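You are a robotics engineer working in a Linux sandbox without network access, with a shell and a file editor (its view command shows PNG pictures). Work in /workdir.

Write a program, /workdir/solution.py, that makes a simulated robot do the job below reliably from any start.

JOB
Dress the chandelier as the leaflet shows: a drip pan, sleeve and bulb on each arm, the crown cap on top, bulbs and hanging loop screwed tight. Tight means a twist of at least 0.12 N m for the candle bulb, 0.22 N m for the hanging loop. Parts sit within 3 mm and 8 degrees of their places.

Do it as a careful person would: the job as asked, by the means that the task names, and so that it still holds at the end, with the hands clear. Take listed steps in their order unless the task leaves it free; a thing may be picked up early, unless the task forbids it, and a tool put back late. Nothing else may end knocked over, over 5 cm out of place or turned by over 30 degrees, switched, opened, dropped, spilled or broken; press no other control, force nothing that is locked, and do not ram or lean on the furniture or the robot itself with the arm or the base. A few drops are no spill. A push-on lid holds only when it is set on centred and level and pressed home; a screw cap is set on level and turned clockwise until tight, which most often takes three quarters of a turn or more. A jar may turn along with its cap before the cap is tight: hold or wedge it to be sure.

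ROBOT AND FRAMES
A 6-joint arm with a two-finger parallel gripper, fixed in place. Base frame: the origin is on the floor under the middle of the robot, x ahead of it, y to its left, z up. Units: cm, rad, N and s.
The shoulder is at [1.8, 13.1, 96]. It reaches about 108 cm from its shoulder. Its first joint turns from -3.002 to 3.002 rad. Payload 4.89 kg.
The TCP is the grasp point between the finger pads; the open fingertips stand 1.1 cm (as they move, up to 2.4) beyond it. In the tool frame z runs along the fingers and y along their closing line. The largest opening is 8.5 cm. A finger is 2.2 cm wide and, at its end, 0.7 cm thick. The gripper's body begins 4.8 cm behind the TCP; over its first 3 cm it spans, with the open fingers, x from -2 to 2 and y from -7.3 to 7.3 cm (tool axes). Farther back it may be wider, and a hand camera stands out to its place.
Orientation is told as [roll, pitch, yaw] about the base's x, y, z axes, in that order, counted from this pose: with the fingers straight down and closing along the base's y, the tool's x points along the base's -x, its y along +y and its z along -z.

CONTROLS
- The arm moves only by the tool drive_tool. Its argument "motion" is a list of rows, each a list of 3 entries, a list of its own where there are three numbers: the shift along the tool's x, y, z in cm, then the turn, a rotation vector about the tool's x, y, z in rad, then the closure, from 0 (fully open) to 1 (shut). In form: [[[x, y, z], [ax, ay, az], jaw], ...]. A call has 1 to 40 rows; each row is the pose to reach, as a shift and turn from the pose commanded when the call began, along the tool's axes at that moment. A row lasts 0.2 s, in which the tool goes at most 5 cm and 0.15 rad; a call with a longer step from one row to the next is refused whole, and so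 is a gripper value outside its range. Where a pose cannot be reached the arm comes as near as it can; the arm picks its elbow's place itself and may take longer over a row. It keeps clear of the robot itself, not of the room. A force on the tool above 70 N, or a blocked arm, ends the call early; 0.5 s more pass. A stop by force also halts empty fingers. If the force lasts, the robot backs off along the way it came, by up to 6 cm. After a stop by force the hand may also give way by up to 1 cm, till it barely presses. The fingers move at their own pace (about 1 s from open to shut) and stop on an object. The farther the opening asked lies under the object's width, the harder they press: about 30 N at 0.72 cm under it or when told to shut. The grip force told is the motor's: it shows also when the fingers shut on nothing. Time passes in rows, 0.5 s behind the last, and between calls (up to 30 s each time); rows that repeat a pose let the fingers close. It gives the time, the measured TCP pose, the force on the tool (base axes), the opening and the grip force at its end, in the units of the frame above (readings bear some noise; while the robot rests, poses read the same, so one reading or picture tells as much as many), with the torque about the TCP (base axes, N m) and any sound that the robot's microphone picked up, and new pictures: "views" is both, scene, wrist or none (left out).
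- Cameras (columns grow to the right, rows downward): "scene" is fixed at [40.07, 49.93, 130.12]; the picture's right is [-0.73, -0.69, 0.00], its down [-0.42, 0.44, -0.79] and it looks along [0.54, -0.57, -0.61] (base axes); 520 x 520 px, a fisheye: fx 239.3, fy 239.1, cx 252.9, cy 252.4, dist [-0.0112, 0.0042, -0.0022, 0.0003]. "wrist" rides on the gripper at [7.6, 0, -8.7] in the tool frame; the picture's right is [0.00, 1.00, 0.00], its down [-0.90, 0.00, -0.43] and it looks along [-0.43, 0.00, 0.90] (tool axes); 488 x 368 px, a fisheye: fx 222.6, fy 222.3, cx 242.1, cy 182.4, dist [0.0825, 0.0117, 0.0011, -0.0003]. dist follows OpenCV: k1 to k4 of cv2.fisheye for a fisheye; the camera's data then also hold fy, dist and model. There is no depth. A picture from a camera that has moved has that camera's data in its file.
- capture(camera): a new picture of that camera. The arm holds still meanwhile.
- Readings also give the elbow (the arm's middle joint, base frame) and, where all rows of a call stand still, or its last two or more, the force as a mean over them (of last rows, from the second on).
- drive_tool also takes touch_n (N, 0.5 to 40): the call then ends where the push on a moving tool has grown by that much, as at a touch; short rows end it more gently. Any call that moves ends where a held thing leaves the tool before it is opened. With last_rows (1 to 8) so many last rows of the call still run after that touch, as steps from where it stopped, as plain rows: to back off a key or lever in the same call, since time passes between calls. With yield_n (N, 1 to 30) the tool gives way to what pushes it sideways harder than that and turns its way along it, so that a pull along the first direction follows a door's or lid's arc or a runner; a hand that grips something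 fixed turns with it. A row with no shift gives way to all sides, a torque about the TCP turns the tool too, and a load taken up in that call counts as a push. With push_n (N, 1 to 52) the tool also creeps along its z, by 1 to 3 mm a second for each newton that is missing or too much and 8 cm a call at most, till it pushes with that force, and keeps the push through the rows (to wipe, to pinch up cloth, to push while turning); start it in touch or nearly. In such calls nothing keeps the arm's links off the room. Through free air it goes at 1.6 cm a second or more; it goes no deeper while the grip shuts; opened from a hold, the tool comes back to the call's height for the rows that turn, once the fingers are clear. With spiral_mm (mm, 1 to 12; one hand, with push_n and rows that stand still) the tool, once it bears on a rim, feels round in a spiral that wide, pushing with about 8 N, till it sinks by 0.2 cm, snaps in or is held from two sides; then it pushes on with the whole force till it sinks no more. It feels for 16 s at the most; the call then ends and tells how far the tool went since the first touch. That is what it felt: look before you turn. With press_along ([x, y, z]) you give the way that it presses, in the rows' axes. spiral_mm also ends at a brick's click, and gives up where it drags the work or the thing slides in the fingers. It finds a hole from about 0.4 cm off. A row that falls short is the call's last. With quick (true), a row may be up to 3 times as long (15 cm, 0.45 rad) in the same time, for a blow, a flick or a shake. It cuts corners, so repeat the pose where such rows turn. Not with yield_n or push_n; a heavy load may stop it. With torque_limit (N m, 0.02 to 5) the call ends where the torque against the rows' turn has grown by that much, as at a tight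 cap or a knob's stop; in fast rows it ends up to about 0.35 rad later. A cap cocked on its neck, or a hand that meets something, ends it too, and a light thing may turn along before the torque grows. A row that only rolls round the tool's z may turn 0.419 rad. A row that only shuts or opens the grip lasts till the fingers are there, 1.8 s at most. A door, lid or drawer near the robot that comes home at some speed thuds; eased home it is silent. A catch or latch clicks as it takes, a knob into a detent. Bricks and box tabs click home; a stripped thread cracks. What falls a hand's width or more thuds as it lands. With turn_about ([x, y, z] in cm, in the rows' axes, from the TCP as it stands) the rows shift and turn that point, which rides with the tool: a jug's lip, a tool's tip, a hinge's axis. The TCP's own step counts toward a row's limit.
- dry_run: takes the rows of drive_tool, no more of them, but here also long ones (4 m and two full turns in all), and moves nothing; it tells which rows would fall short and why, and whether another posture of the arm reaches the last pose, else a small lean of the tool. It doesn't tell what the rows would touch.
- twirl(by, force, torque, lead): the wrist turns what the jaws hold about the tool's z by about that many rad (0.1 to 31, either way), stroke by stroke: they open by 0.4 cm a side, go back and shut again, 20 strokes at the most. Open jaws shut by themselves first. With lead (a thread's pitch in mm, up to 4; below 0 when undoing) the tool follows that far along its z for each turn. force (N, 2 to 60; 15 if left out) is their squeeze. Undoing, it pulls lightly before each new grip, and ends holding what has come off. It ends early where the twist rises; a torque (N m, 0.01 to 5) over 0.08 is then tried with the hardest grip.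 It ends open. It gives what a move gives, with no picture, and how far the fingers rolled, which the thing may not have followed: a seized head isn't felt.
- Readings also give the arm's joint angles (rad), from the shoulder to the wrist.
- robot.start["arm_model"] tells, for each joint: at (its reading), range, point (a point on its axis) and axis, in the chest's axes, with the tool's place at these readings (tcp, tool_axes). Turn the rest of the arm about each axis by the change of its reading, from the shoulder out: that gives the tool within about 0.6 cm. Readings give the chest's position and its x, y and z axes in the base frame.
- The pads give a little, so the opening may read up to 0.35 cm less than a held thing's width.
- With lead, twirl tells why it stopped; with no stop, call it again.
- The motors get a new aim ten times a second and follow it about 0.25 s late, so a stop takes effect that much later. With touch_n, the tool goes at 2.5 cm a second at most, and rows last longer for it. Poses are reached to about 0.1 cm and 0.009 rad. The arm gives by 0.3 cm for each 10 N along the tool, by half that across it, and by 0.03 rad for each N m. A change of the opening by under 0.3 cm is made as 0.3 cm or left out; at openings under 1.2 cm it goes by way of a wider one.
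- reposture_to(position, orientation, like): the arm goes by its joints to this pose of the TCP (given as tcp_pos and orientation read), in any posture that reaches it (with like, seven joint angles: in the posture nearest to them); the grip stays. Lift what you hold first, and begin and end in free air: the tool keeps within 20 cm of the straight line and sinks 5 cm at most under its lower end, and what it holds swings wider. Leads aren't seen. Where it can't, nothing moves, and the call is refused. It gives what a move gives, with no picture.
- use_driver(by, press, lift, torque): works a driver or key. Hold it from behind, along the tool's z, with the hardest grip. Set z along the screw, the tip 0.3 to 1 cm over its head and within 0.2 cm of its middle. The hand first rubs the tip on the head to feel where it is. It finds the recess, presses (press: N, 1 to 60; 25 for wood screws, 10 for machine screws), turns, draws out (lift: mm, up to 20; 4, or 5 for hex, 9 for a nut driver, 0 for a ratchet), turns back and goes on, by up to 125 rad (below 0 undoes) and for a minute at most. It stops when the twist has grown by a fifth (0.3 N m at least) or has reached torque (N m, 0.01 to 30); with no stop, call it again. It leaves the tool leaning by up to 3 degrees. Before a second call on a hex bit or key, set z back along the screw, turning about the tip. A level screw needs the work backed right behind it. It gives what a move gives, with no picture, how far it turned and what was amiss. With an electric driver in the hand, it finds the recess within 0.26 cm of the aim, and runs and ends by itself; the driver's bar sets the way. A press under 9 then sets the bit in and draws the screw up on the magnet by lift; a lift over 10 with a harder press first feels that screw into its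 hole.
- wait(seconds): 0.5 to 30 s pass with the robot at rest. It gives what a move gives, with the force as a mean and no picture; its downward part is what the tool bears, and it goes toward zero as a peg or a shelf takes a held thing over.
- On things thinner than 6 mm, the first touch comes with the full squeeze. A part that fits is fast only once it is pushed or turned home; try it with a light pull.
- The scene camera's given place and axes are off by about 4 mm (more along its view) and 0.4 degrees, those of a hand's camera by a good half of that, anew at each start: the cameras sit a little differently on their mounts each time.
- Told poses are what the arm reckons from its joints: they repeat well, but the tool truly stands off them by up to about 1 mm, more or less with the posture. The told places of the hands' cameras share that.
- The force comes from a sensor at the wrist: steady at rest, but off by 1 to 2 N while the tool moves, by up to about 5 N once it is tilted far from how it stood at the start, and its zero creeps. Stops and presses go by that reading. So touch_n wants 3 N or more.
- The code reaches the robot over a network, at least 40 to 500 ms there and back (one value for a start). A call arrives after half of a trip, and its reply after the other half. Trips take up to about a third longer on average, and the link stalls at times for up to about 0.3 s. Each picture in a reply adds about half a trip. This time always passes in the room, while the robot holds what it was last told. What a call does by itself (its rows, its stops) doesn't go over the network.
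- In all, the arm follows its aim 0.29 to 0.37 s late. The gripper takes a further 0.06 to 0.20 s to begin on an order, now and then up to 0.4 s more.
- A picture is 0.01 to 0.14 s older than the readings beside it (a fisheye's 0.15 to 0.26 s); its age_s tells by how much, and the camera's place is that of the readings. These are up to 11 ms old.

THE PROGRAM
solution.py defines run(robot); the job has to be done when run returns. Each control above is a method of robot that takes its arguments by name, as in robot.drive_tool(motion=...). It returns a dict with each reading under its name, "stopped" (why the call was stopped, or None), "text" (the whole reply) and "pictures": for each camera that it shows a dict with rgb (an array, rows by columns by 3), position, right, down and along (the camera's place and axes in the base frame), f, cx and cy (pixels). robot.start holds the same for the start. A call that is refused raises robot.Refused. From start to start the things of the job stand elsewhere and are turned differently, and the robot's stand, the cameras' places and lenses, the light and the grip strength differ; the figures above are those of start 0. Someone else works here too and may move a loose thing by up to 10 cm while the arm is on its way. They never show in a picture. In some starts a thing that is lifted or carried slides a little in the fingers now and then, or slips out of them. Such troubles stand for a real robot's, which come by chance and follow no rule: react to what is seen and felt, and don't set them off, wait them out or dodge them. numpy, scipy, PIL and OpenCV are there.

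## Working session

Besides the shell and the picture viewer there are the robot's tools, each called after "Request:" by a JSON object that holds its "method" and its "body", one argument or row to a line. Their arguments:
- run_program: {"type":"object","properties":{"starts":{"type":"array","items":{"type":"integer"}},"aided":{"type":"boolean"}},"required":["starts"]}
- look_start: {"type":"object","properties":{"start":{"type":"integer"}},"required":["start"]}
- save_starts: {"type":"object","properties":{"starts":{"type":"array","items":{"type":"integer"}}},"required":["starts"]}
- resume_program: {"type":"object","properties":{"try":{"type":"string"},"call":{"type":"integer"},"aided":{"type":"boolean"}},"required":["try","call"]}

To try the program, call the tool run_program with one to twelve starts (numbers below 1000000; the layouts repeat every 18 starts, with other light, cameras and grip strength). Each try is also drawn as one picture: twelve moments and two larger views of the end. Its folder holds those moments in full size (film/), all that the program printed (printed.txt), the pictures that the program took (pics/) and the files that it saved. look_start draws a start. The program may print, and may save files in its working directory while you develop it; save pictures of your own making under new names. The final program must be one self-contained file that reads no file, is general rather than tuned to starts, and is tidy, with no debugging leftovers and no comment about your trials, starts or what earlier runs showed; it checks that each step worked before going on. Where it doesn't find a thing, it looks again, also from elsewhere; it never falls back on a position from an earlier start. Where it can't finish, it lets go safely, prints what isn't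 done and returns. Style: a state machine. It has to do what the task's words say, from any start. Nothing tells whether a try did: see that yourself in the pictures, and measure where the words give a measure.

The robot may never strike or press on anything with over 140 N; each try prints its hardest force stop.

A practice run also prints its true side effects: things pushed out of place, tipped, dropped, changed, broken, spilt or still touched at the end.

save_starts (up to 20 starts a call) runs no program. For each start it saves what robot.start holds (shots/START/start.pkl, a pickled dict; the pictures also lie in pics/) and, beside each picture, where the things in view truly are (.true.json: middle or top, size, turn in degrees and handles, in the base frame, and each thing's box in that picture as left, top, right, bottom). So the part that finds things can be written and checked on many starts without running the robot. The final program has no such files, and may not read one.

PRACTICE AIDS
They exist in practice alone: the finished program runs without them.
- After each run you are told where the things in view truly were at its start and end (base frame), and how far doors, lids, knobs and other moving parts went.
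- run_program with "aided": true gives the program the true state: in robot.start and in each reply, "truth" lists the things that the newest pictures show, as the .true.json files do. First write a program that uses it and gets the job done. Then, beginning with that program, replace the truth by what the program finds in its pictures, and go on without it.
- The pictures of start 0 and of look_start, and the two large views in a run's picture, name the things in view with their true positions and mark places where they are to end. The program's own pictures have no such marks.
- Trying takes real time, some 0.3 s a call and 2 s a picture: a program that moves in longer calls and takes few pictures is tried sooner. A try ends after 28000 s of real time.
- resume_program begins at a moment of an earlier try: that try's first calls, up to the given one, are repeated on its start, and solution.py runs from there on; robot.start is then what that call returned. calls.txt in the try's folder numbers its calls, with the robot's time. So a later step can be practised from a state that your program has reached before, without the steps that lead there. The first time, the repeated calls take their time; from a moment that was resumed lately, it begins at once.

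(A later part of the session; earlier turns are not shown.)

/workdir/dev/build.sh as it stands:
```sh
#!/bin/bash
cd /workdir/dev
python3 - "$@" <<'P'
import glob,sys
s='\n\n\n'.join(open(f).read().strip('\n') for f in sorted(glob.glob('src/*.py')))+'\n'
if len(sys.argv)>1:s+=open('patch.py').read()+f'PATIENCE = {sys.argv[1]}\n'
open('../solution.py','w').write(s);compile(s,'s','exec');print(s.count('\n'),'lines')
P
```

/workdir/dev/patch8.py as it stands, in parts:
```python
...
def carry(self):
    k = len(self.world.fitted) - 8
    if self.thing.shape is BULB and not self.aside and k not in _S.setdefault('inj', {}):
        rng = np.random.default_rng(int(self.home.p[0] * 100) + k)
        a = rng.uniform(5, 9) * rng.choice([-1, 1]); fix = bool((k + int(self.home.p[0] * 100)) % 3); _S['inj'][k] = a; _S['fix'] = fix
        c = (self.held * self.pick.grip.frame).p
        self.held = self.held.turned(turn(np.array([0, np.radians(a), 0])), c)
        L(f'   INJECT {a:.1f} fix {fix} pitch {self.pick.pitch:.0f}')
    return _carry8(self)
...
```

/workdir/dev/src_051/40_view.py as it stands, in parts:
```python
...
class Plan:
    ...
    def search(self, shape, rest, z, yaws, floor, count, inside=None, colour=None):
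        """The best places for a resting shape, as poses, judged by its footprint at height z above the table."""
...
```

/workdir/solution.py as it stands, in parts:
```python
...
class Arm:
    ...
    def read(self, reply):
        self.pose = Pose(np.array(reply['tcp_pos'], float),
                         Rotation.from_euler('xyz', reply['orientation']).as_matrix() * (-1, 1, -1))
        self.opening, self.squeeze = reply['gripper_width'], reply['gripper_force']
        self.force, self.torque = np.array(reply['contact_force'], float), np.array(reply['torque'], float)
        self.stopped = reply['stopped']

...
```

```bash
cd /workdir/dev; ./build.sh; python3 lint.py; cp ../solution.py solution_052.py; md5sum solution_052.py; sed -i 's/fix = bool((k + int(self.home.p\[0\] \* 100)) % 3)/fix = True/' patch8.py; ./build.sh 8; cat patch8.py >> ../solution.py; python3 -c "compile(open('../solution.py').read(),'s','exec')"; grep -c "does not sit" ../runs/051_start*/log.txt; for d in ../runs/051_start*; do echo $d $(stat -c %y $d/solution.py | cut -c12-19) $(stat -c %y $d/film.png | cut -c12-19); done
```

```text
1880 lines
undefined set()
long []
c1d2026b384894a9deb04af6656be4d4  solution_052.py
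1951 lines
../runs/051_start0/log.txt:2
../runs/051_start1/log.txt:0
../runs/051_start11/log.txt:1
../runs/051_start13/log.txt:1
../runs/051_start16/log.txt:2
../runs/051_start17/log.txt:1
../runs/051_start4/log.txt:1
../runs/051_start6/log.txt:1
../runs/051_start7/log.txt:0
../runs/051_start9/log.txt:1
../runs/051_start0 06:53:15 00:00:00
../runs/051_start1 06:53:06 00:00:00
../runs/051_start11 06:53:15 00:00:00
../runs/051_start13 06:53:06 00:00:00
../runs/051_start16 06:53:25 00:00:00
../runs/051_start17 06:53:06 00:00:00
../runs/051_start4 06:53:15 00:00:00
../runs/051_start6 06:53:15 00:00:00
../runs/051_start7 06:53:25 00:00:00
../runs/051_start9 06:53:05 00:00:00
```

Request:
{"method": "run_program", "body": {
  "starts": [0,4,6,9,11,13,16,17],
  "aided": true
}}

```text
start 0: the program ran to its end; ended at 1460 s after 436 calls; force stops 0; side effects: none; picture: runs/052_start0/film.png
truly, at the start (base frame, cm): drip pan middle [74.1, 38.4, 74.8], turned 22.0 degrees; candle sleeve middle [65.7, 52.6, 77.5], turned 155.0 degrees; drip pan middle [61.1, 44.3, 74.8], turned 63.0 degrees; candle sleeve middle [64.7, 33.7, 77.5], turned 41.0 degrees; drip pan middle [72.0, 17.9, 74.8], turned -120.0 degrees; candle sleeve middle [59.8, 7.2, 77.5], turned 122.0 degrees; drip pan middle [50.2, 2.8, 74.8], turned -33.0 degrees; candle sleeve middle [79.3, 46.2, 77.5], turned 66.0 degrees; crown cap middle [57.9, -41.5, 74.7], turned -30.0 degrees; candle bulb middle [82.3, -11.0, 75.7], turned 140.0 degrees; candle bulb middle [51.7, -18.1, 75.7], turned 154.0 degrees; candle bulb middle [77.1, -8.8, 75.7], turned 31.0 degrees; candle bulb middle [87.5, 2.5, 75.7], turned 97.0 degrees; hanging loop middle [73.5, -39.2, 75.0], turned -5.0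 degrees
truly, at the end (base frame, cm): drip pan middle [81.5, -4.9, 83.6], turned 43.0 degrees; candle sleeve middle [61.6, 14.9, 86.7], turned -42.0 degrees; drip pan middle [81.3, 14.9, 83.6], turned 87.0 degrees; candle sleeve middle [81.4, -4.8, 86.7], turned -157.0 degrees; drip pan middle [61.5, 14.9, 83.6], turned -112.0 degrees; candle sleeve middle [61.6, -4.9, 86.7], turned -70.0 degrees; drip pan middle [61.6, -4.9, 83.6], turned -36.0 degrees; candle sleeve middle [81.4, 14.9, 86.7], turned -121.0 degrees; crown cap middle [57.9, -41.5, 74.7], turned -30.0 degrees; candle bulb middle [61.6, -4.9, 94.4], turned 113.0 degrees; candle bulb middle [81.4, 14.9, 94.4], turned 94.0 degrees; candle bulb middle [81.4, -4.9, 94.4], turned -133.0 degrees; candle bulb middle [61.6, 14.9, 94.4], turned -70.0 degrees; hanging loop middle [73.5, -39.2, 75.0], turned -5.0 degrees
grip: stopped in row 9: the held thing left the tool; the commanded pose is now the measured one
grip: stopped in row 9: the held thing left the tool; the commanded pose is now the measured one
Not done: a crown cap is not on.
Not done: a hanging loop is not on.

start 4: the program ran to its end; ended at 1367 s after 384 calls; force stops 0; side effects: none; picture: runs/052_start4/film.png
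truly, at the start (base frame, cm): drip pan middle [90.7, -14.5, 74.8], turned -131.0 degrees; candle sleeve middle [69.9, -37.8, 77.5], turned -82.0 degrees; drip pan middle [87.0, 5.7, 74.8], turned 175.0 degrees; candle sleeve middle [78.2, -6.1, 77.5], turned 166.0 degrees; drip pan middle [50.5, -25.5, 74.8], turned 61.0 degrees; candle sleeve middle [63.6, -1.9, 77.5], turned -62.0 degrees; drip pan middle [24.9, -60.5, 74.8], turned -14.0 degrees; candle sleeve middle [65.9, -21.1, 77.5], turned 122.0 degrees; crown cap middle [60.2, -61.6, 74.7], turned -130.0 degrees; candle bulb middle [36.5, -27.4, 75.7], turned 73.0 degrees; candle bulb middle [39.7, -58.6, 75.7], turned -112.0 degrees; candle bulb middle [45.5, -18.2, 75.7], turned -121.0 degrees; candle bulb middle [42.2, -36.7, 75.7], turned -13.0 degrees; hanging loop middle [54.5, -42.5, 75.0], turned -138.0 degrees
truly, at the end (base frame, cm): drip pan middle [61.2, -46.9, 83.6], turned -120.0 degrees; candle sleeve middle [61.2, -19.0, 86.7], turned 88.0 degrees; drip pan middle [47.2, -32.9, 83.6], turned 175.0 degrees; candle sleeve middle [75.1, -32.9, 86.7], turned 6.0 degrees; drip pan middle [61.2, -18.8, 83.6], turned 62.0 degrees; candle sleeve middle [61.2, -46.9, 86.7], turned 109.0 degrees; drip pan middle [75.1, -32.9, 83.6], turned -25.0 degrees; candle sleeve middle [47.2, -32.9, 86.7], turned -40.0 degrees; crown cap middle [60.2, -61.6, 74.7], turned -130.0 degrees; candle bulb middle [61.1, -46.9, 94.4], turned -179.0 degrees; candle bulb middle [75.2, -32.9, 94.4], turned -113.0 degrees; candle bulb middle [61.1, -18.9, 94.4], turned 119.0 degrees; candle bulb middle [47.2, -32.9, 94.4], turned -89.0 degrees; hanging loop middle [35.2, -70.8, 75.0], turned 20.0 degrees
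approach: the drip pan is no longer where it was
insert: the candle bulb does not go on
Not done: a crown cap is not on.
Not done: a hanging loop is not on.

start 6: the program ran to its end; ended at 1145 s after 353 calls; force stops 0; side effects: none; picture: runs/052_start6/film.png
truly, at the start (base frame, cm): drip pan middle [85.2, -21.0, 74.8], turned 108.0 degrees; candle sleeve middle [75.0, -37.1, 77.5], turned -13.0 degrees; drip pan middle [97.9, -24.0, 74.8], turned 130.0 degrees; candle sleeve middle [81.7, -29.4, 77.5], turned 49.0 degrees; drip pan middle [57.0, -39.6, 74.8], turned -92.0 degrees; candle sleeve middle [86.2, -32.5, 77.5], turned 37.0 degrees; drip pan middle [39.2, -70.4, 74.8], turned 20.0 degrees; candle sleeve middle [80.3, -8.9, 77.5], turned -105.0 degrees; crown cap middle [59.4, -58.4, 74.7], turned -132.0 degrees; candle bulb middle [34.9, -60.4, 75.7], turned -158.0 degrees; candle bulb middle [45.0, -75.9, 75.7], turned -167.0 degrees; candle bulb middle [44.2, -41.2, 75.7], turned 128.0 degrees; candle bulb middle [51.7, -83.1, 75.7], turned -122.0 degrees; hanging loop middle [69.6, -62.5, 75.0], turned -91.0 degrees
truly, at the end (base frame, cm): drip pan middle [50.7, -50.6, 83.6], turned 109.0 degrees; candle sleeve middle [78.7, -50.5, 86.7], turned -12.0 degrees; drip pan middle [64.7, -64.6, 83.6], turned 131.0 degrees; candle sleeve middle [64.7, -64.5, 86.7], turned -60.0 degrees; drip pan middle [64.8, -36.6, 83.6], turned -80.0 degrees; candle sleeve middle [50.7, -50.6, 86.7], turned -127.0 degrees; drip pan middle [78.7, -50.6, 83.6], turned 63.0 degrees; candle sleeve middle [64.7, -36.5, 86.7], turned 74.0 degrees; crown cap middle [59.4, -58.4, 74.7], turned -132.0 degrees; candle bulb middle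 [50.7, -50.6, 94.4], turned -111.0 degrees; candle bulb middle [78.7, -50.6, 94.4], turned 92.0 degrees; candle bulb middle [64.7, -36.6, 94.4], turned 86.0 degrees; candle bulb middle [64.7, -64.6, 94.4], turned 119.0 degrees; hanging loop middle [23.6, -73.6, 75.0], turned 8.0 degrees
insert: the candle bulb does not go on
Not done: a crown cap is not on.
Not done: a hanging loop is not on.

start 9: the program ran to its end; ended at 1062 s after 339 calls; force stops 0; side effects: none; picture: runs/052_start9/film.png
truly, at the start (base frame, cm): drip pan middle [22.6, 61.4, 74.8], turned 40.0 degrees; candle sleeve middle [21.3, 48.3, 77.5], turned 66.0 degrees; drip pan middle [10.9, 70.1, 74.8], turned 176.0 degrees; candle sleeve middle [15.1, 75.6, 77.5], turned -38.0 degrees; drip pan middle [33.5, 73.0, 74.8], turned -145.0 degrees; candle sleeve middle [42.4, 55.2, 77.5], turned -9.0 degrees; drip pan middle [71.3, 15.5, 74.8], turned 0.0 degrees; candle sleeve middle [36.7, 53.4, 77.5], turned -26.0 degrees; crown cap middle [45.0, 38.0, 74.7], turned -50.0 degrees; candle bulb middle [86.5, 34.7, 75.7], turned 98.0 degrees; candle bulb middle [65.6, 6.9, 75.7], turned -109.0 degrees; candle bulb middle [50.5, 27.2, 75.7], turned 54.0 degrees; candle bulb middle [62.9, 58.0, 75.7], turned -171.0 degrees; hanging loop middle [75.4, 54.1, 75.0], turned 25.0 degrees
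truly, at the end (base frame, cm): drip pan middle [40.0, 47.1, 83.6], turned 43.0 degrees; candle sleeve middle [54.2, 33.1, 86.7], turned -91.0 degrees; drip pan middle [54.1, 33.0, 83.6], turned 174.0 degrees; candle sleeve middle [68.1, 47.0, 86.7], turned 133.0 degrees; drip pan middle [54.1, 61.1, 83.6], turned -147.0 degrees; candle sleeve middle [54.1, 61.1, 86.7], turned 160.0 degrees; drip pan middle [68.1, 47.1, 83.6], turned 2.0 degrees; candle sleeve middle [40.1, 47.1, 86.7], turned 143.0 degrees; crown cap middle [45.0, 38.0, 74.7], turned -50.0 degrees; candle bulb middle [54.1, 61.0, 94.4], turned -151.0 degrees; candle bulb middle [40.1, 47.0, 94.4], turned 121.0 degrees; candle bulb middle [54.1, 33.0, 94.4], turned -129.0 degrees; candle bulb middle [68.1, 47.0, 94.4], turned 76.0 degrees; hanging loop middle [75.4, 54.1, 75.0], turned 25.0 degrees
insert: the candle bulb does not go on
Not done: a crown cap is not on.
Not done: a hanging loop is not on.

start 11: the program ran to its end; ended at 989 s after 318 calls; force stops 0; side effects: none; picture: runs/052_start11/film.png
truly, at the start (base frame, cm): drip pan middle [45.4, -2.1, 74.8], turned 32.0 degrees; candle sleeve middle [43.1, 17.0, 77.5], turned -74.0 degrees; drip pan middle [49.3, 31.5, 74.8], turned 3.0 degrees; candle sleeve middle [60.1, -2.2, 77.5], turned 21.0 degrees; drip pan middle [50.1, 20.9, 74.8], turned 80.0 degrees; candle sleeve middle [52.9, -17.6, 77.5], turned 10.0 degrees; drip pan middle [80.4, -22.0, 74.8], turned 155.0 degrees; candle sleeve middle [66.5, 29.0, 77.5], turned 140.0 degrees; crown cap middle [64.2, -54.7, 74.7], turned 27.0 degrees; candle bulb middle [52.1, -56.7, 75.7], turned -126.0 degrees; candle bulb middle [77.6, -50.2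, 75.7], turned 101.0 degrees; candle bulb middle [64.2, -6.0, 75.7], turned 60.0 degrees; candle bulb middle [52.2, -48.9, 75.7], turned -146.0 degrees; hanging loop middle [80.9, -39.0, 75.0], turned 45.0 degrees
truly, at the end (base frame, cm): drip pan middle [51.7, -5.1, 83.6], turned 93.0 degrees; candle sleeve middle [51.5, -5.1, 86.7], turned 94.0 degrees; drip pan middle [51.6, -24.9, 83.6], turned 6.0 degrees; candle sleeve middle [71.3, -24.9, 86.7], turned -169.0 degrees; drip pan middle [71.4, -24.8, 83.6], turned 79.0 degrees; candle sleeve middle [51.7, -24.8, 86.7], turned 179.0 degrees; drip pan middle [71.3, -5.1, 83.6], turned 159.0 degrees; candle sleeve middle [71.4, -5.1, 86.7], turned -21.0 degrees; crown cap middle [64.2, -54.7, 74.7], turned 27.0 degrees; candle bulb middle [51.6, -5.1, 94.4], turned -111.0 degrees; candle bulb middle [71.4, -24.9, 94.4], turned -157.0 degrees; candle bulb middle [51.6, -24.9, 94.4], turned -52.0 degrees; candle bulb middle [71.4, -5.1, 94.4], turned 109.0 degrees; hanging loop middle [80.9, -39.0, 75.0], turned 45.0 degrees
approach: the drip pan is no longer where it was
Not done: a crown cap is not on.
Not done: a hanging loop is not on.

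start 13: the program ran to its end; ended at 2881 s after 952 calls; force stops 0; side effects: ch bulb0 on the floor; picture: runs/052_start13/film.png
truly, at the start (base frame, cm): drip pan middle [61.4, 44.5, 74.8], turned 41.0 degrees; candle sleeve middle [64.9, 22.2, 77.5], turned -18.0 degrees; drip pan middle [82.8, 41.3, 74.8], turned 151.0 degrees; candle sleeve middle [81.9, 11.6, 77.5], turned -167.0 degrees; drip pan middle [75.1, 49.9, 74.8], turned 95.0 degrees; candle sleeve middle [58.6, 33.8, 77.5], turned 71.0 degrees; drip pan middle [80.6, -39.5, 74.8], turned 158.0 degrees; candle sleeve middle [66.7, 13.8, 77.5], turned -77.0 degrees; crown cap middle [79.8, -13.8, 74.7], turned 124.0 degrees; candle bulb middle [63.3, -11.4, 75.7], turned 120.0 degrees; candle bulb middle [69.3, -41.1, 75.7], turned -156.0 degrees; candle bulb middle [98.0, -35.8, 75.7], turned 128.0 degrees; candle bulb middle [64.7, 0.1, 75.7], turned 157.0 degrees; hanging loop middle [90.6, -5.5, 75.0], turned 50.0 degrees
truly, at the end (base frame, cm): drip pan middle [66.6, 9.9, 83.6], turned 38.0 degrees; candle sleeve middle [66.6, 9.9, 86.7], turned -19.0 degrees; drip pan middle [66.6, -9.9, 83.6], turned 148.0 degrees; candle sleeve middle [66.6, -9.8, 86.7], turned 7.0 degrees; drip pan middle [86.4, -9.9, 83.6], turned 104.0 degrees; candle sleeve middle [86.4, 10.0, 86.7], turned -117.0 degrees; drip pan middle [86.4, 10.0, 83.6], turned -172.0 degrees; candle sleeve middle [86.4, -9.9, 86.7], turned 97.0 degrees; crown cap middle [79.8, -13.8, 74.7], turned 124.0 degrees; candle bulb middle [28.6, 0.9, 1.7], turned -176.0 degrees; candle bulb middle [66.6, 9.9, 94.4], turned 94.0 degrees; candle bulb middle [86.4, 9.9, 94.4], turned -111.0 degrees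; candle bulb middle [86.4, -9.9, 94.4], turned -168.0 degrees; hanging loop middle [73.1, 33.2, 75.0], turned 106.0 degrees
grip: stopped in row 10: the held thing left the tool; the commanded pose is now the measured one
check: the candle bulb does not sit on its post
approach: the candle bulb is no longer where it was
approach: the candle bulb is no longer where it was
choose: no candle bulb is within reach
choose: no candle bulb is within reach
choose: no candle bulb is within reach
choose: no candle bulb is within reach
Not done: a candle bulb is not on.
Not done: a crown cap is not on.
Not done: a hanging loop is not on.

start 16: the program ran to its end; ended at 1367 s after 422 calls; force stops 0; side effects: none; picture: runs/052_start16/film.png
truly, at the start (base frame, cm): drip pan middle [80.9, -5.5, 74.8], turned 150.0 degrees; candle sleeve middle [75.8, -26.3, 77.5], turned 107.0 degrees; drip pan middle [93.1, -1.8, 74.8], turned 20.0 degrees; candle sleeve middle [49.8, -30.1, 77.5], turned 59.0 degrees; drip pan middle [64.2, -24.3, 74.8], turned 128.0 degrees; candle sleeve middle [51.2, -22.6, 77.5], turned 104.0 degrees; drip pan middle [52.8, -50.7, 74.8], turned 116.0 degrees; candle sleeve middle [68.4, -29.6, 77.5], turned 77.0 degrees; crown cap middle [41.5, -67.3, 74.7], turned 166.0 degrees; candle bulb middle [30.0, -62.3, 75.7], turned 152.0 degrees; candle bulb middle [65.2, -47.0, 75.7], turned -74.0 degrees; candle bulb middle [42.4, -38.8, 75.7], turned -75.0 degrees; candle bulb middle [68.5, -58.4, 75.7], turned 39.0 degrees; hanging loop middle [63.9, -66.1, 75.0], turned 95.0 degrees
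truly, at the end (base frame, cm): drip pan middle [57.6, -50.4, 83.6], turned 145.0 degrees; candle sleeve middle [43.7, -36.3, 86.7], turned -82.0 degrees; drip pan middle [57.6, -22.4, 83.6], turned 20.0 degrees; candle sleeve middle [57.7, -22.5, 86.7], turned -97.0 degrees; drip pan middle [71.6, -36.5, 83.6], turned 136.0 degrees; candle sleeve middle [57.7, -50.3, 86.7], turned -88.0 degrees; drip pan middle [43.6, -36.4, 83.6], turned 76.0 degrees; candle sleeve middle [71.6, -36.5, 86.7], turned -120.0 degrees; crown cap middle [41.5, -67.3, 74.7], turned 166.0 degrees; candle bulb middle [57.6, -22.4, 94.4], turned 179.0 degrees; candle bulb middle [43.6, -36.4, 94.4], turned 68.0 degrees; candle bulb middle [71.6, -36.4, 94.4], turned 82.0 degrees; candle bulb middle [57.6, -50.4, 94.4], turned 120.0 degrees; hanging loop middle [63.9, -66.1, 75.0], turned 95.0 degrees
approach: the drip pan is no longer where it was
insert: the candle bulb does not go on
insert: the candle bulb does not go on
align: the bulb is held end for end
Not done: a crown cap is not on.
Not done: a hanging loop is not on.

start 17: the program ran to its end; ended at 1311 s after 361 calls; force stops 0; side effects: none; picture: runs/052_start17/film.png
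truly, at the start (base frame, cm): drip pan middle [70.2, -19.3, 74.8], turned 149.0 degrees; candle sleeve middle [48.8, -16.6, 77.5], turned -32.0 degrees; drip pan middle [80.7, -25.9, 74.8], turned -13.0 degrees; candle sleeve middle [36.1, -29.7, 77.5], turned 79.0 degrees; drip pan middle [58.7, -35.4, 74.8], turned -109.0 degrees; candle sleeve middle [48.6, -55.1, 77.5], turned -94.0 degrees; drip pan middle [13.9, -52.3, 74.8], turned 142.0 degrees; candle sleeve middle [65.2, -5.1, 77.5], turned 154.0 degrees; crown cap middle [31.7, -66.5, 74.7], turned -9.0 degrees; candle bulb middle [23.0, -76.7, 75.7], turned -61.0 degrees; candle bulb middle [39.5, -30.8, 75.7], turned -62.0 degrees; candle bulb middle [28.1, -37.7, 75.7], turned -118.0 degrees; candle bulb middle [47.2, -61.7, 75.7], turned 143.0 degrees; hanging loop middle [10.6, -60.3, 75.0], turned 105.0 degrees
truly, at the end (base frame, cm): drip pan middle [36.6, -43.5, 83.6], turned 147.0 degrees; candle sleeve middle [50.6, -29.5, 86.7], turned 137.0 degrees; drip pan middle [64.5, -43.5, 83.6], turned -7.0 degrees; candle sleeve middle [50.5, -57.5, 86.7], turned -109.0 degrees; drip pan middle [50.5, -29.5, 83.6], turned -107.0 degrees; candle sleeve middle [36.6, -43.5, 86.7], turned -63.0 degrees; drip pan middle [50.5, -57.5, 83.6], turned 155.0 degrees; candle sleeve middle [64.5, -43.5, 86.7], turned -7.0 degrees; crown cap middle [31.7, -66.5, 74.7], turned -9.0 degrees; candle bulb middle [64.5, -43.5, 94.4], turned -87.0 degrees; candle bulb middle [36.5, -43.5, 94.4], turned 6.0 degrees; candle bulb middle [50.6, -29.5, 94.4], turned 70.0 degrees; candle bulb middle [50.6, -57.5, 94.4], turned 98.0 degrees; hanging loop middle [10.6, -60.3, 75.0], turned 105.0 degrees
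insert: the candle bulb does not go on
insert: the candle bulb does not go on
Not done: a crown cap is not on.
Not done: a hanging loop is not on.
```

```bash
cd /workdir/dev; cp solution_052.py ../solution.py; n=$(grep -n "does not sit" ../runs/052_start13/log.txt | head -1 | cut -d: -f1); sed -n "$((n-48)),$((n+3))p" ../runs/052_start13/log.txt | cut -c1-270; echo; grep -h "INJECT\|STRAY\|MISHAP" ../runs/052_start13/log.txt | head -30
```

```text
   #270 n30 [ 48.32  10.64 110.74] e [-0.02 -0.05  0.  ] [ 0  0 -2] F [-1.5 -0.3  4. ] T [ 0.55 -0.13  0.14] w 4.99 0.1 
   #271 n39 [56.03  5.42 98.72] e [-0.06 -0.04 -0.  ] [ 0  1 -5] F [-0.9  0.2  2.8] T [ 0.15 -0.21  0.05] w 4.99 0.1 
   #272 n25 [64.44  0.47 96.95] e [-0.03 -0.05  0.03] [ 2  3 -5] F [-0.2  0.6  0.5] T [-0.07  0.02 -0.04] w 4.99 0.1 
   #273 n8 [64.45  0.48 89.91] e [-0.02 -0.04 -0.01] [ 2  3 -5] F [-0.4  0.7  1.5] T [-0.07 -0.04 -0.01] w 4.99 0.1 
   #274 n3 [64.45  0.48 89.91] e [-0.02 -0.04 -0.01] [ 1  4 -6] F [-0.2  0.2  1. ] T [-0.01  0.   -0.01] w 5.31 0.0 
   near pic70 candle bulb match 0.86 seen 1.00 at [64.72  0.14 75.73] moved [ 0.02 -0.03  0.  ] [0. 0. 0.] T[64.7, 0.1, 75.7] 157.0 90 d=[-0.02 -0.04 -0.03]
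   #276 n36 touch_ [64.52  0.48 76.91] e [ 0.03 -0.02 -0.01] [ 1 -8  3] F [-0.1  0.5  0.5] T [-0.06  0.    0.  ] w 5.31 0.0 
== grip call 276 clock 817.2 candle bulb fitted 9 
   near pic71 candle bulb match 0.70 seen 0.88 at [64.71  0.21 75.73] moved [-0.01  0.06  0.  ] [ 0.  -0.  -0.1] T[64.7, 0.1, 75.7] 157.0 90 d=[-0.01 -0.11 -0.03]
   #278 n3 touch_ [64.48  0.53 76.94] e [ 0.   -0.03  0.02] [1 4 4] F [0.  0.5 0.7] T [-0.06  0.02 -0.02] w 5.31 0.0 
   #279 n3 [64.48  0.53 76.94] e [ 0.   -0.03  0.02] [2 4 4] F [0.  0.6 1. ] T [-0.05  0.02 -0.02] w 3.44 17.6 
   #280 n27 touch_ [64.5   0.59 89.6 ] e [0.02 0.03 0.08] [2 4 4] F [-0.4  0.2  0.7] T [ 0.    0.   -0.04] w 3.44 17.5 
   INJECT 8.4 fix True pitch 80
== carry call 280 clock 826.9 candle bulb fitted 9 
   #281 n15 [56.48  0.55 96.52] e [-0.02  0.04 -0.08] [-1  1  0] F [0.3 0.1 0.3] T [ 0.01  0.07 -0.05] w 3.44 16.9 
   #282 n39 [ 72.04  -9.59 102.93] e [ 0.    0.07 -0.04] [ 1 -1 -1] F [-1.6 -0.7 -0.4] T [0.06 0.01 0.15] w 3.44 17.7 
   #283 n18 [ 68.07 -11.56 104.95] e [-0.05 -0.01 -0.01] [-6 -2 -4] F [-1.3 -1.2  0.9] T [0.18 0.23 0.2 ] w 3.44 17.0 
   #284 n8 [ 68.1  -11.44  97.94] e [-0.02  0.11 -0.02] [-6 -2 -4] F [-1.7 -1.   1.4] T [0.25 0.28 0.23] w 3.44 17.2 
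== align call 284 clock 846.0 candle bulb fitted 9 
   hand pic72 candle bulb match 0.62 seen 0.69 at [ 68.88 -12.36  97.66] moved [ 0.1  -0.01 -0.07] [-0.3 -1.1  0. ] T[68.9, -12.4, 97.5] 130.0 9 d=[ 0.02 -0.04 -0.16]
   #286 n4 [65.85 -8.92 96.4 ] e [-0.02 -0.05  0.03] [2 5 3] F [-1.1 -1.7  1.1] T [0.21 0.23 0.23] w 3.44 17.5 
== insert call 286 clock 848.5 candle bulb fitted 9 
   #287 n4 touch_ [65.91 -8.89 95.72] e [ 0.04 -0.02 -0.05] [ 2 -6  3] F [-2.1 -1.4  1.4] T [0.25 0.25 0.34] w 3.44 18.0 
   #288 n15 touch_ [65.86 -8.87 95.5 ] e [-0.01 -0.    1.39] [ 3 -6 -3] F [-2.2 -1.3  2.3] T [0.17 0.25 0.28] w 3.44 17.5 row 6: the force on the tool changed by as much as
   #289 n3 push_n spiral [65.52 -8.59 94.91] e [-0.38  0.3  -0.58] [ 12   7 -11] F [-1.8 -1.4  2.5] T [0.24 0.27 0.29] w 3.44 16.9 row 3: it sank and bears again, or is held from tw
   STRAY -0.43
   #290 n16 touch_ [ 68.11 -11.49  97.91] e [-0.01  0.06 -0.05] [2 2 8] F [-1.9 -0.9  1. ] T [0.17 0.25 0.23] w 3.44 17.1 
== align call 290 clock 865.1 candle bulb fitted 9 
   hand pic73 candle bulb match 0.71 seen 0.64 at [ 68.91 -12.34  97.77] moved [0.   0.05 0.09] [-0.4 -0.1  0. ] T[68.7, -12.2, 97.7] 132.0 13 d=[-0.21  0.14 -0.07]
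   #292 n4 [65.91 -8.88 96.45] e [ 0.05 -0.01 -0.01] [-2 -8 -8] F [-2.  -0.9  0.9] T [0.18 0.18 0.26] w 3.44 17.0 
== insert call 292 clock 867.5 candle bulb fitted 9 
   #293 n3 touch_ [65.85 -8.9  95.84] e [-0.01 -0.03 -0.02] [-1  4  1] F [-2.  -1.   0.9] T [0.16 0.18 0.26] w 3.44 17.1 
   #294 n15 touch_ [65.76 -8.78 95.  ] e [-0.1   0.09  0.78] [0 5 1] F [-2.3 -0.5  1.6] T [0.24 0.23 0.26] w 3.44 17.7 row 11: the force on the tool changed by as much a
   #295 n3 [65.8  -8.85 94.99] e [-0.05  0.04  0.  ] [0 2 1] F [-1.7 -0.8  1.3] T [0.19 0.21 0.21] w 5.04 0.0 
   #296 n12 touch_ [62.58 -5.11 95.39] e [-0.04 -0.   -0.09] [0 2 1] F [-2.1 -1.1  0.7] T [0.13 0.14 0.27] w 5.04 0.1 
== check call 296 clock 876.6 candle bulb fitted 10 
   post pic74 candle bulb match 0.02 seen 1.00 at [66.65 -9.8  94.4 ] moved [ 0. -0.  0.] [ 0. -0.  0.] T[69.6, -12.8, 75.7] -84.0 90 d=[  2.95  -3.   -18.7 ]
   #298 n24 [ 62.53  -5.09 117.47] e [-0.05  0.02  0.08] [2 1 2] F [-1.7 -1.2  0.8] T [0.15 0.18 0.22] w 5.04 0.0 
   #299 n39 [ 67.42  -9.1  105.42] e [-0.02 -0.01  0.06] [-2 -2  2] F [-1.5 -0.3  1.1] T [ 0.13 -0.13  0.11] w 5.04 0.0 
   #300 n3 [ 66.52  -9.   105.17] e [-0.02  0.05  0.05] [ 0 -1  1] F [-0.7  0.2  1.7] T [ 0.11 -0.06  0.03] w 5.04 0.1 
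   #302 n29 [ 65.96  -9.55 105.13] e [ 0.01 -0.03  0.01] [-1 -4 -2] F [-0.6 -0.3 -0.7] T [ 0.04 -0.08 -0.02] w 5.04 0.1 
   #304 n24 [ 66.06 -10.29 105.13] e [ 0.   -0.03  0.01] [ 0 -3  1] F [ 1.4 -0.2 -0.8] T [0.06 0.17 0.02] w 5.04 0.0 
   post pic77 candle bulb match 0.15 seen 4.00 at [66.62 -9.78 94.23] moved [-0.09  0.05 -0.17] [ 0.4  0.7 -0. ] T[69.6, -12.8, 75.7] -84.0 90 d=[  2.98  -3.02 -18.53]
   #306 n39 [ 66.55  -9.85 103.49] e [-0.02 -0.02  0.06] [ 0  5 -1] F [0.7 0.1 1.1] T [-0.01  0.1  -0.01] w 5.04 0.0 
   #307 n23 [ 67.2   -9.36 105.07] e [-0.03 -0.03 -0.05] [1 1 3] F [0.  0.4 2.4] T [ 0.01 -0.11  0.03] w 5.04 0.1 
   #309 n26 [ 66.06  -9.8  103.86] e [-0.01  0.03  0.01] [-1  1  0] F [1.4 0.5 0.8] T [-0.09  0.18  0.04] w 5.04 0.0 
   #310 n16 [ 66.79 -10.5  105.11] e [ 0.04  0.03 -0.01] [ 0  5 -7] F [1.9 0.7 0. ] T [-0.09  0.3   0.08] w 5.04 0.0 
   post pic79 candle bulb match 0.15 seen 6.00 at [66.62 -9.77 94.14] moved [-0.02  0.05 -0.26] [ 0.3 -0.  -0. ] T[69.6, -12.8, 75.7] -84.0 90 d=[  2.98  -3.03 -18.44]
!! MISHAP check Mishap('the candle bulb does not sit on its post')
== recover call 311 clock 929.1 candle bulb fitted 9 
== survey call 311 clock 929.1 candle bulb fitted 9 
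   #312 n35 [ 78.77 -18.03 109.06] e [-0.01  0.11  0.06] [ 1 -5  6] F [0.1 0.  0.6] T [-0.02  0.06 -0.02] w 5.04 0.1 

!! MISHAP grip Mishap('stopped in row 10: the held thing left the tool; the commanded pose is now the measured one')
   INJECT 7.2 fix True pitch 60
   STRAY 0.15
   INJECT 8.4 fix True pitch 80
   STRAY -0.43
!! MISHAP check Mishap('the candle bulb does not sit on its post')
   INJECT 6.4 fix True pitch 50
   STRAY -0.40
!! MISHAP approach Mishap('the candle bulb is no longer where it was')
!! MISHAP approach Mishap('the candle bulb is no longer where it was')
!! MISHAP choose Mishap('no candle bulb is within reach')
!! MISHAP choose Mishap('no candle bulb is within reach')
!! MISHAP choose Mishap('no candle bulb is within reach')
!! MISHAP choose Mishap('no candle bulb is within reach')
```

```bash
cd /workdir/dev; n=$(grep -n "end for end" ../runs/052_start16/log.txt | head -1 | cut -d: -f1); sed -n "$((n-75)),$((n+22))p" ../runs/052_start16/log.txt | cut -c1-250
```

```text
   INJECT -8.3 fix True pitch 50
== carry call 335 clock 1055.2 candle bulb fitted 10 
   #336 n39 [ 47.91 -51.56  93.16] e [-0.05  0.11  0.05] [-5 -5  2] F [-0.7  0.6  1. ] T [-0.17 -0.11 -0.07] w 3.43 21.4 
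   #337 n16 [ 52.   -42.42 105.76] e [-0.11  0.16  0.01] [-2 -4  7] F [-1.6  1.1  2.7] T [-0.42 -0.14 -0.19] w 3.43 20.2 
   #338 n16 [ 57.93 -47.81  98.82] e [-0.06  0.2   0.07] [-5 -5  5] F [-1.7  1.2  3.2] T [-0.48 -0.15 -0.17] w 3.43 20.2 
== align call 338 clock 1071.8 candle bulb fitted 10 
   hand pic81 candle bulb match 0.61 seen 0.52 at [ 58.02 -46.72  97.75] moved [-0.11  0.03 -0.07] [-0.2  0.2 -0. ] T[58.1, -46.8, 97.9] -112.0 8 d=[ 0.08 -0.08  0.15]
   #340 n4 [ 57.26 -51.43  97.2 ] e [-0.07 -0.09  0.05] [-1  4  0] F [-1.1  1.5  3.4] T [-0.5  -0.07 -0.13] w 3.43 20.7 
== insert call 340 clock 1073.9 candle bulb fitted 10 
   #341 n4 touch_ [ 57.39 -51.33  96.51] e [ 0.06  0.01 -0.04] [-1 -4  1] F [-0.9  1.   3.4] T [-0.46 -0.04 -0.1 ] w 3.43 20.7 
   #342 n15 touch_ [ 57.37 -51.27  96.03] e [0.04 0.07 1.13] [-1 -4 -1] F [-1.2  1.7  3.2] T [-0.46 -0.07 -0.14] w 3.43 20.8 row 8: the force on the tool changed by as much as
   #343 n3 push_n spiral [ 57.5  -51.06  94.51] e [ 0.13  0.27 -1.5 ] [ 16 -21  -4] F [-0.5  1.2  3.7] T [-0.48  0.03 -0.05] w 3.4 20.9 row 3: it sank and bears again, or is held from tw
   STRAY 0.30
   #344 n17 touch_ [ 58.02 -47.97  98.74] e [ 0.03  0.04 -0.01] [-4 -2  1] F [-0.8  1.3  2.7] T [-0.43 -0.04 -0.11] w 3.4 21.8 
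!! MISHAP insert Mishap('the candle bulb does not go on')
== recover call 344 clock 1088.1 candle bulb fitted 10 
== carry call 344 clock 1088.1 candle bulb fitted 10 
   #345 n31 [ 29.56 -62.07  83.66] e [-0.04  0.06 -0.04] [-1  4  4] F [0.  1.  3.2] T [-0.44 -0.08  0.  ] w 3.4 21.2 
   #346 n3 [ 27.53 -62.56  82.87] e [-0.04  0.03  0.03] [0 1 0] F [0.1 0.6 2.4] T [-0.32 -0.05  0.02] w 3.4 21.0 
== set_down call 346 clock 1096.5 candle bulb fitted 10 
   #347 n14 touch_ [ 27.56 -62.55  77.85] e [-0.01  0.04  0.01] [ 0  0 -2] F [-0.3  0.9  3.8] T [-0.52 -0.13 -0.02] w 3.4 21.1 
   #348 n14 touch_ [ 27.54 -62.52  76.56] e [-0.03  0.07  0.02] [ 0  0 -2] F [-0.3  1.6  3.4] T [-0.53 -0.12 -0.02] w 3.4 21.1 
   #349 n3 [ 27.54 -62.52  76.56] e [-0.03  0.07  0.02] [ 0  0 -2] F [-0.7  1.4  3.6] T [-0.52 -0.17 -0.05] w 5.08 0.0 
   #350 n16 touch_ [ 27.95 -65.23  82.97] e [-0.11  0.07 -0.01] [ 0  0 -2] F [0.  0.4 3.1] T [-0.37 -0.08 -0.03] w 5.08 0.1 
   near pic82 candle bulb match 0.88 seen 0.96 at [ 27.61 -63.21  75.75] moved [ 0.43 -1.6   0.  ] [-0.  -0.  -2.2] T[27.6, -63.2, 75.7] 9.0 90 d=[-0.01  0.01 -0.05]
== choose call 351 clock 1109.3 candle bulb fitted 10 
== approach call 351 clock 1109.3 candle bulb fitted 10 
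   pick aside=False cost 0.4 h 5.15 w 3.45 pitch 50 open 5.2 at [ 27.61 -63.19  75.75]
   #352 n9 [ 28.1  -66.04  82.52] e [0.03 0.01 0.01] [7 0 3] F [-0.5  1.2  2.8] T [-0.38 -0.11 -0.06] w 5.08 0.1 
   #353 n3 [ 28.1  -66.04  82.53] e [0.03 0.01 0.02] [5 0 3] F [-0.4  1.3  2.8] T [-0.39 -0.1  -0.05] w 5.08 0.0 
   near pic83 candle bulb match 0.86 seen 1.00 at [ 27.6  -63.2   75.75] moved [-0.01  0.01  0.  ] [-0.  -0.  -0.1] T[27.6, -63.2, 75.7] 9.0 90 d=[-0.    0.   -0.05]
   #355 n18 touch_ [ 27.74 -64.07  76.88] e [ 0.01 -0.06  0.01] [-2  2 -3] F [-0.5  0.7  2.5] T [-0.31 -0.1  -0.04] w 5.41 0.0 
== grip call 355 clock 1118.3 candle bulb fitted 10 
   near pic84 candle bulb match 0.81 seen 0.79 at [ 27.62 -63.23  75.75] moved [ 0.01 -0.03 -0.  ] [-0. -0. -0.] T[27.6, -63.2, 75.7] 9.0 90 d=[-0.02  0.03 -0.05]
   #357 n3 [ 27.74 -64.07  76.87] e [ 0.01 -0.06 -0.  ] [-2  2 -3] F [-0.4  0.5  2.9] T [-0.34 -0.11 -0.04] w 3.4 21.1 
   #358 n14 touch_ [ 27.76 -64.01  82.95] e [ 0.03  0.   -0.02] [-1  2 -3] F [-0.7  0.9  2.6] T [-0.38 -0.13 -0.08] w 3.4 20.8 
== carry call 358 clock 1125.0 candle bulb fitted 10 
   #359 n18 [ 25.22 -56.45  89.9 ] e [ 0.03 -0.01 -0.05] [-2  0  0] F [-0.4  0.5  2.7] T [-0.34 -0.11 -0.05] w 3.4 20.6 
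   #360 n39 [ 46.76 -47.02  98.3 ] e [-0.    0.06  0.02] [ 2 -4  2] F [-1.6  1.5  2.3] T [-0.31 -0.13 -0.15] w 3.4 20.7 
   #361 n39 [ 59.44 -25.54 110.9 ] e [-0.03  0.04 -0.08] [1 4 1] F [-2.9  1.9  2.8] T [-0.25  0.01 -0.28] w 3.4 20.5 
   #362 n6 [ 59.92 -21.92 112.48] e [-0.01  0.08 -0.12] [2 1 1] F [-3.1  2.6  2.3] T [-0.3   0.01 -0.38] w 3.4 20.8 
   #363 n17 [ 59.89 -21.95  98.52] e [-0.04  0.05 -0.08] [3 2 0] F [-2.8  2.   3.3] T [-0.25  0.16 -0.3 ] w 3.4 20.7 
== align call 363 clock 1152.7 candle bulb fitted 10 
   hand pic85 candle bulb match 0.72 seen 0.52 at [ 61.05 -21.69  97.61] moved [ 0.04  0.09 -0.06] [ 0.2  0.2 -0. ] T[61.0, -21.7, 97.7] 179.0 4 d=[-0.05 -0.01  0.09]
   #365 n4 [ 56.59 -22.58  96.93] e [ 0.01 -0.   -0.07] [-8 -4  1] F [-3.6  3.1  3.3] T [-0.34  0.07 -0.44] w 3.4 20.8 
== insert call 365 clock 1154.9 candle bulb fitted 10 
   #366 n3 touch_ [ 56.59 -22.57  96.45] e [0.01 0.01 0.05] [3 4 2] F [-3.   2.2  3.2] T [-0.27  0.11 -0.31] w 3.4 20.8 
   #367 n16 touch_ [ 56.7  -22.55  95.48] e [0.12 0.03 0.73] [3 0 1] F [-2.1  1.7  3.7] T [-0.27 -0.03 -0.32] w 3.4 20.9 row 11: the force on the tool changed by as much a
   #368 n3 [ 56.57 -22.65  95.5 ] e [-0.01 -0.08  0.03] [ 1 -1  0] F [-4.1  2.8  3.4] T [-0.33  0.   -0.42] w 5.12 0.0 
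   #369 n13 touch_ [ 52.81 -23.29  98.74] e [-0.   -0.05  0.06] [ 1 -1  0] F [-3.3  3.1  2.4] T [-0.32 -0.02 -0.42] w 5.12 0.1 
== check call 369 clock 1164.5 candle bulb fitted 11 
   post pic86 candle bulb match 0.70 seen 1.00 at [ 57.54 -22.34  94.51] moved [-0.05  0.04  0.11] [-0.3 -0.  -0. ] T[57.6, -22.4, 94.4] 179.0 0 d=[ 0.06 -0.06 -0.11]
== choose call 370 clock 1164.5 candle bulb fitted 11 
== approach call 370 clock 1164.5 candle bulb fitted 11 
   pick aside=False cost 0.4 h 5.15 w 3.45 pitch 50 open 5.2 at [78.09 -1.81 75.75]
   #371 n10 [ 52.77 -23.3  105.7 ] e [-0.04 -0.01 -0.04] [0 0 0] F [-3.6  2.9  3. ] T [-0.33  0.   -0.43] w 5.12 0.1 
   #372 n39 [ 64.65 -25.2  102.51] e [-0.06 -0.04 -0.06] [ 1  2 -4] F [-2.4  1.8  3.3] T [-0.41 -0.06 -0.28] w 5.12 0.0 
   #373 n39 [ 75.64 -19.32  94.86] e [ 0.07 -0.08 -0.04] [ 1 -2 -1] F [-1.5  1.6  2.2] T [-0.38 -0.18 -0.15] w 5.12 0.1 
   #374 n39 [80.45 -7.03 84.85] e [ 0.03 -0.05 -0.04] [-2 -2 -3] F [-0.3  0.5  2.4] T [-0.23 -0.2  -0.02] w 5.12 0.0 
   #375 n10 [80.41 -3.73 82.48] e [ 0.09 -0.07 -0.03] [-1 -3 -5] F [ 0.8 -0.6  1.1] T [-0.02 -0.01 -0.02] w 5.12 0.0 
   #376 n3 [80.41 -3.75 82.49] e [ 0.09 -0.09 -0.02] [-1 -3 -3] F [ 0.7 -0.4  1.2] T [-0.04 -0.04 -0.02] w 5.12 0.0 
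   near pic87 candle bulb match 0.86 seen 1.00 at [78.12 -1.82 75.75] moved [ 0.01 -0.    0.  ] [-0.  -0.   0.1] T[78.2, -1.9, 75.7] 51.0 90 d=[ 0.08 -0.08 -0.05]
   #378 n19 touch_ [78.74 -2.39 76.85] e [-0.02 -0.04 -0.02] [1 5 4] F [0.6 0.  1.7] T [-0.12 -0.1   0.02] w 5.12 0.0 
== grip call 378 clock 1202.4 candle bulb fitted 11 
   near pic88 candle bulb match 0.81 seen 0.80 at [78.12 -1.82 75.75] moved [-0.    0.01 -0.  ] [-0.  -0.  -0.1] T[78.2, -1.9, 75.7] 51.0 90 d=[ 0.08 -0.08 -0.05]
   #380 n3 [78.74 -2.39 76.86] e [-0.02 -0.04 -0.01] [1 5 4] F [0.3 0.1 2. ] T [-0.11 -0.13  0.  ] w 3.4 21.2 
   #381 n14 touch_ [78.77 -2.4  82.96] e [ 0.01 -0.05 -0.01] [1 5 4] F [0.8 0.1 0.8] T [-0.09 -0.02  0.02] w 3.4 20.9 
   INJECT 7.4 fix True pitch 50
== carry call 381 clock 1208.6 candle bulb fitted 11 
   #382 n39 [ 79.74 -26.53  96.46] e [-0.12  0.02  0.04] [-1  1 -1] F [-0.7  1.4  2.7] T [-0.4   0.   -0.11] w 3.4 20.7 
   #383 n39 [ 67.41 -46.04 113.66] e [-0.23  0.15  0.1 ] [-2 -4 -8] F [-3.1  3.2  2.8] T [-0.36  0.04 -0.44] w 3.4 21.3 
   #384 n17 [ 59.66 -50.29 120.48] e [-0.24  0.13  0.04] [ 2 -1 -7] F [-3.4  3.3  3.2] T [-0.25  0.16 -0.44] w 3.4 20.9 
   #385 n20 [ 59.64 -50.28  98.5 ] e [-0.26  0.14  0.06] [ 1 -1 -8] F [-3.5  3.   4. ] T [-0.22  0.26 -0.4 ] w 3.4 21.3 
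== align call 385 clock 1234.8 candle bulb fitted 11 
   hand pic89 candle bulb match 0.71 seen 0.51 at [ 60.82 -50.26  97.87] moved [0.   0.06 0.06] [0.3 0.  0. ] T[60.9, -50.3, 97.9] 168.0 7 d=[ 0.08 -0.04  0.03]
!! MISHAP align Mishap('the bulb is held end for end')
== recover call 386 clock 1234.8 candle bulb fitted 11 
== carry call 386 clock 1234.8 candle bulb fitted 11 
   #387 n13 [ 59.65 -50.21 112.51] e [0.01 0.07 0.01] [1 0 1] F [-3.6  3.1  2.4] T [-0.24  0.07 -0.41] w 3.4 21.0 
   #388 n39 [ 77.24 -16.93 104.1 ] e [-0.14  0.11 -0.07] [ 3 -3  2] F [-2.4  1.6  1.5] T [-0.17 -0.19 -0.11] w 3.4 21.1 
   #389 n17 [ 78.06  -2.08 104.81] e [-0.19  0.1  -0.11] [-2 -5  5] F [-3.1  1.5  1.2] T [-0.12 -0.29  0.02] w 3.4 21.1 
   #390 n19 [78.08 -2.13 82.83] e [-0.17  0.05 -0.09] [-2 -5  5] F [-2.1  1.4  1.4] T [-0.09 -0.14 -0.02] w 3.4 20.9 
== set_down call 390 clock 1256.1 candle bulb fitted 11 
   #391 n14 touch_ [78.09 -2.13 77.83] e [-0.16  0.05 -0.09] [-2 -5  5] F [-2.7  2.1  1.1] T [-0.2  -0.23 -0.04] w 3.4 20.8 
   #392 n14 touch_ [78.09 -2.14 77.  ] e [-0.16  0.04  0.38] [-2 -5  5] F [-2.3  2.3  1.4] T [-0.23 -0.18 -0.07] w 3.4 20.9 row 13: the force on the tool changed by as much a
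   #393 n3 [78.09 -2.14 77.  ] e [-0.16  0.04  0.01] [-2 -5  5] F [-2.4  2.2  1.1] T [-0.23 -0.21 -0.07] w 5.05 0.0 
   #394 n16 touch_ [75.19  0.23 82.84] e [-0.12 -0.01 -0.02] [-2 -5  5] F [-2.7  2.1  1. ] T [-0.21 -0.23 -0.05] w 5.02 0.0 
   near pic90 candle bulb match 0.68 seen 1.00 at [77.72 -1.87 75.75] moved [-0.45  0.34  0.  ] [-0.  -0.  -0.1] T[78.4, -2.4, 75.7] -129.0 90 d=[ 0.68 -0.53 -0.05]
== choose call 395 clock 1268.6 candle bulb fitted 11 
== approach call 395 clock 1268.6 candle bulb fitted 11 
   pick aside=False cost 0.4 h 5.15 w 3.45 pitch 50 open 5.2 at [77.7  -1.86 75.75]
   #396 n39 [77.26 -2.82 84.19] e [0.03 0.05 0.02] [-1  6  0] F [-0.2  0.6  0.6] T [-0.12 -0.05 -0.04] w 5.05 0.3 
   #397 n32 [71.94 -3.24 96.54] e [0.   0.03 0.02] [ 2 -2  1] F [ 0.4 -0.3  1.3] T [-0.06 -0.09 -0.02] w 5.02 0.0 
   #398 n20 [79.9  -3.66 82.54] e [-0.03  0.01  0.02] [ 2 -2  1] F [0.3 0.  1.7] T [-0.13 -0.12  0.01] w 5.02 0.1 
   #399 n3 [79.9  -3.65 82.54] e [-0.03  0.02  0.02] [3 6 0] F [0.7 0.1 1. ] T [-0.09 -0.03  0.02] w 5.31 0.1 
   near pic91 candle bulb match 0.70 seen 1.00 at [77.8  -1.84 75.75] moved [0.1  0.05 0.  ] [ 0.  -0.  -0.3] T[78.4, -2.4, 75.7] -129.0 90 d=[ 0.6  -0.56 -0.05]
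== choose call 400 clock 1290.8 candle bulb fitted 11 
== approach call 400 clock 1290.8 candle bulb fitted 11 
```

```bash
cd /workdir/dev; cat > x10.py <<'E'
import re,glob,numpy as np
print('ordinary runs, bulb spirals:')
tot=0;rows=[]
for f in sorted(glob.glob('../runs/0[2-5]*/log.txt')):
    if f[8:11]<'025' or f[8:11]>='051':continue
    L=open(f).read().split('\n')
    for i,l in enumerate(L):
        if l.startswith('== insert') and 'bulb' in l:
            tot+=1
            for m in L[i+1:i+5]:
                if m.startswith('=='):break
                if 'spiral' in m:
                    e=np.array(re.search(r' e \[(.*?)\]',m).group(1).split(),float)
                    nxt=[x for x in L[i+1:i+16] if x.startswith('==') or 'MISHAP' in x][:2]
                    rows.append((round(float(np.hypot(*e[:2])),2),e[2],'two' if 'from tw' in m else '-',f[8:-8],[x[:9] for x in nxt]))
print(tot,len(rows))
for r in sorted(rows):print(r)
print('injected')
for f in sorted(glob.glob('../runs/05[12]*/log.txt')):
    o=''
    for l in open(f):
        if 'INJECT' in l:o+='\n   '+l.strip()
        elif 'STRAY' in l:o+=' '+l.strip()
        elif l.strip().startswith('hand') and 'bulb' in l:o+=' tilt'+l.split(' d=')[0].split()[-1]
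        elif 'MISHAP' in l and 'bulb' in l and ('insert' in l or 'check' in l):o+=' !'+l.split()[2]
    if f[8:11]=='052':print(f[8:-8],o)
E
python3 x10.py
```

```text
ordinary runs, bulb spirals:
182 3
(0.02, np.float64(-0.7), 'two', '030_start89', ['== check ', '== embrac'])
(0.1, np.float64(-0.47), 'two', '031_start83', ['== check ', '== embrac'])
(0.13, np.float64(-0.67), 'two', '030_start89', ['== check ', '== embrac'])
injected
052_start0 
   INJECT -6.5 fix True pitch 50 tilt6
   INJECT 5.5 fix True pitch 50 tilt5
   INJECT 5.6 fix True pitch 50 tilt5 STRAY -0.44 tilt4
   INJECT -5.3 fix True pitch 50 tilt6 STRAY 0.22
052_start11 
   INJECT 5.8 fix True pitch 50 tilt6 STRAY -0.35
   INJECT -5.7 fix True pitch 80 tilt6 STRAY 0.40
   INJECT -7.7 fix True pitch 50 tilt8 STRAY 0.31
   INJECT 8.2 fix True pitch 57 tilt8 STRAY -0.39
052_start13 
   INJECT 7.2 fix True pitch 60 tilt7 STRAY 0.15
   INJECT 8.4 fix True pitch 80 tilt9 STRAY -0.43 tilt13 !check tilt1
   INJECT 6.4 fix True pitch 50 tilt6 STRAY -0.40 tilt3
052_start16 
   INJECT -6.9 fix True pitch 40 tilt7
   INJECT -8.8 fix True pitch 70 tilt12 STRAY -0.54 !insert tilt0
   INJECT -8.3 fix True pitch 50 tilt8 STRAY 0.30 !insert tilt4
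   INJECT 7.4 fix True pitch 50 tilt7 tilt3
052_start17 
   INJECT -8.0 fix True pitch 50 tilt8 STRAY 0.22
   INJECT 7.1 fix True pitch 50 tilt7 STRAY -0.48 tilt5
   INJECT 7.2 fix True pitch 70 tilt7 tilt10 STRAY 0.35 !insert tilt1
   INJECT -8.7 fix True pitch 50 tilt9 STRAY -0.36 !insert tilt0
052_start4 
   INJECT 6.2 fix True pitch 50 tilt6 STRAY -0.42
   INJECT -8.0 fix True pitch 50 tilt8 STRAY -0.42 !insert tilt1
   INJECT 6.7 fix True pitch 80 tilt7 STRAY -0.48 tilt4
   INJECT -8.3 fix True pitch 50 tilt8 STRAY 0.08
052_start6 
   INJECT 6.7 fix True pitch 77 tilt7 STRAY 0.59 !insert tilt0
   INJECT -8.3 fix True pitch 50 tilt8 STRAY 0.29
   INJECT -5.6 fix True pitch 50 tilt6 STRAY 0.15
   INJECT 5.7 fix True pitch 70 tilt6 STRAY -0.32
052_start9 
   INJECT -6.4 fix True pitch 50 tilt6 STRAY 0.16
   INJECT -5.1 fix True pitch 70 tilt5
   INJECT -6.9 fix True pitch 50 tilt7 STRAY -0.46 !insert tilt0
   INJECT 6.7 fix True pitch 50 tilt7 STRAY -0.43
```

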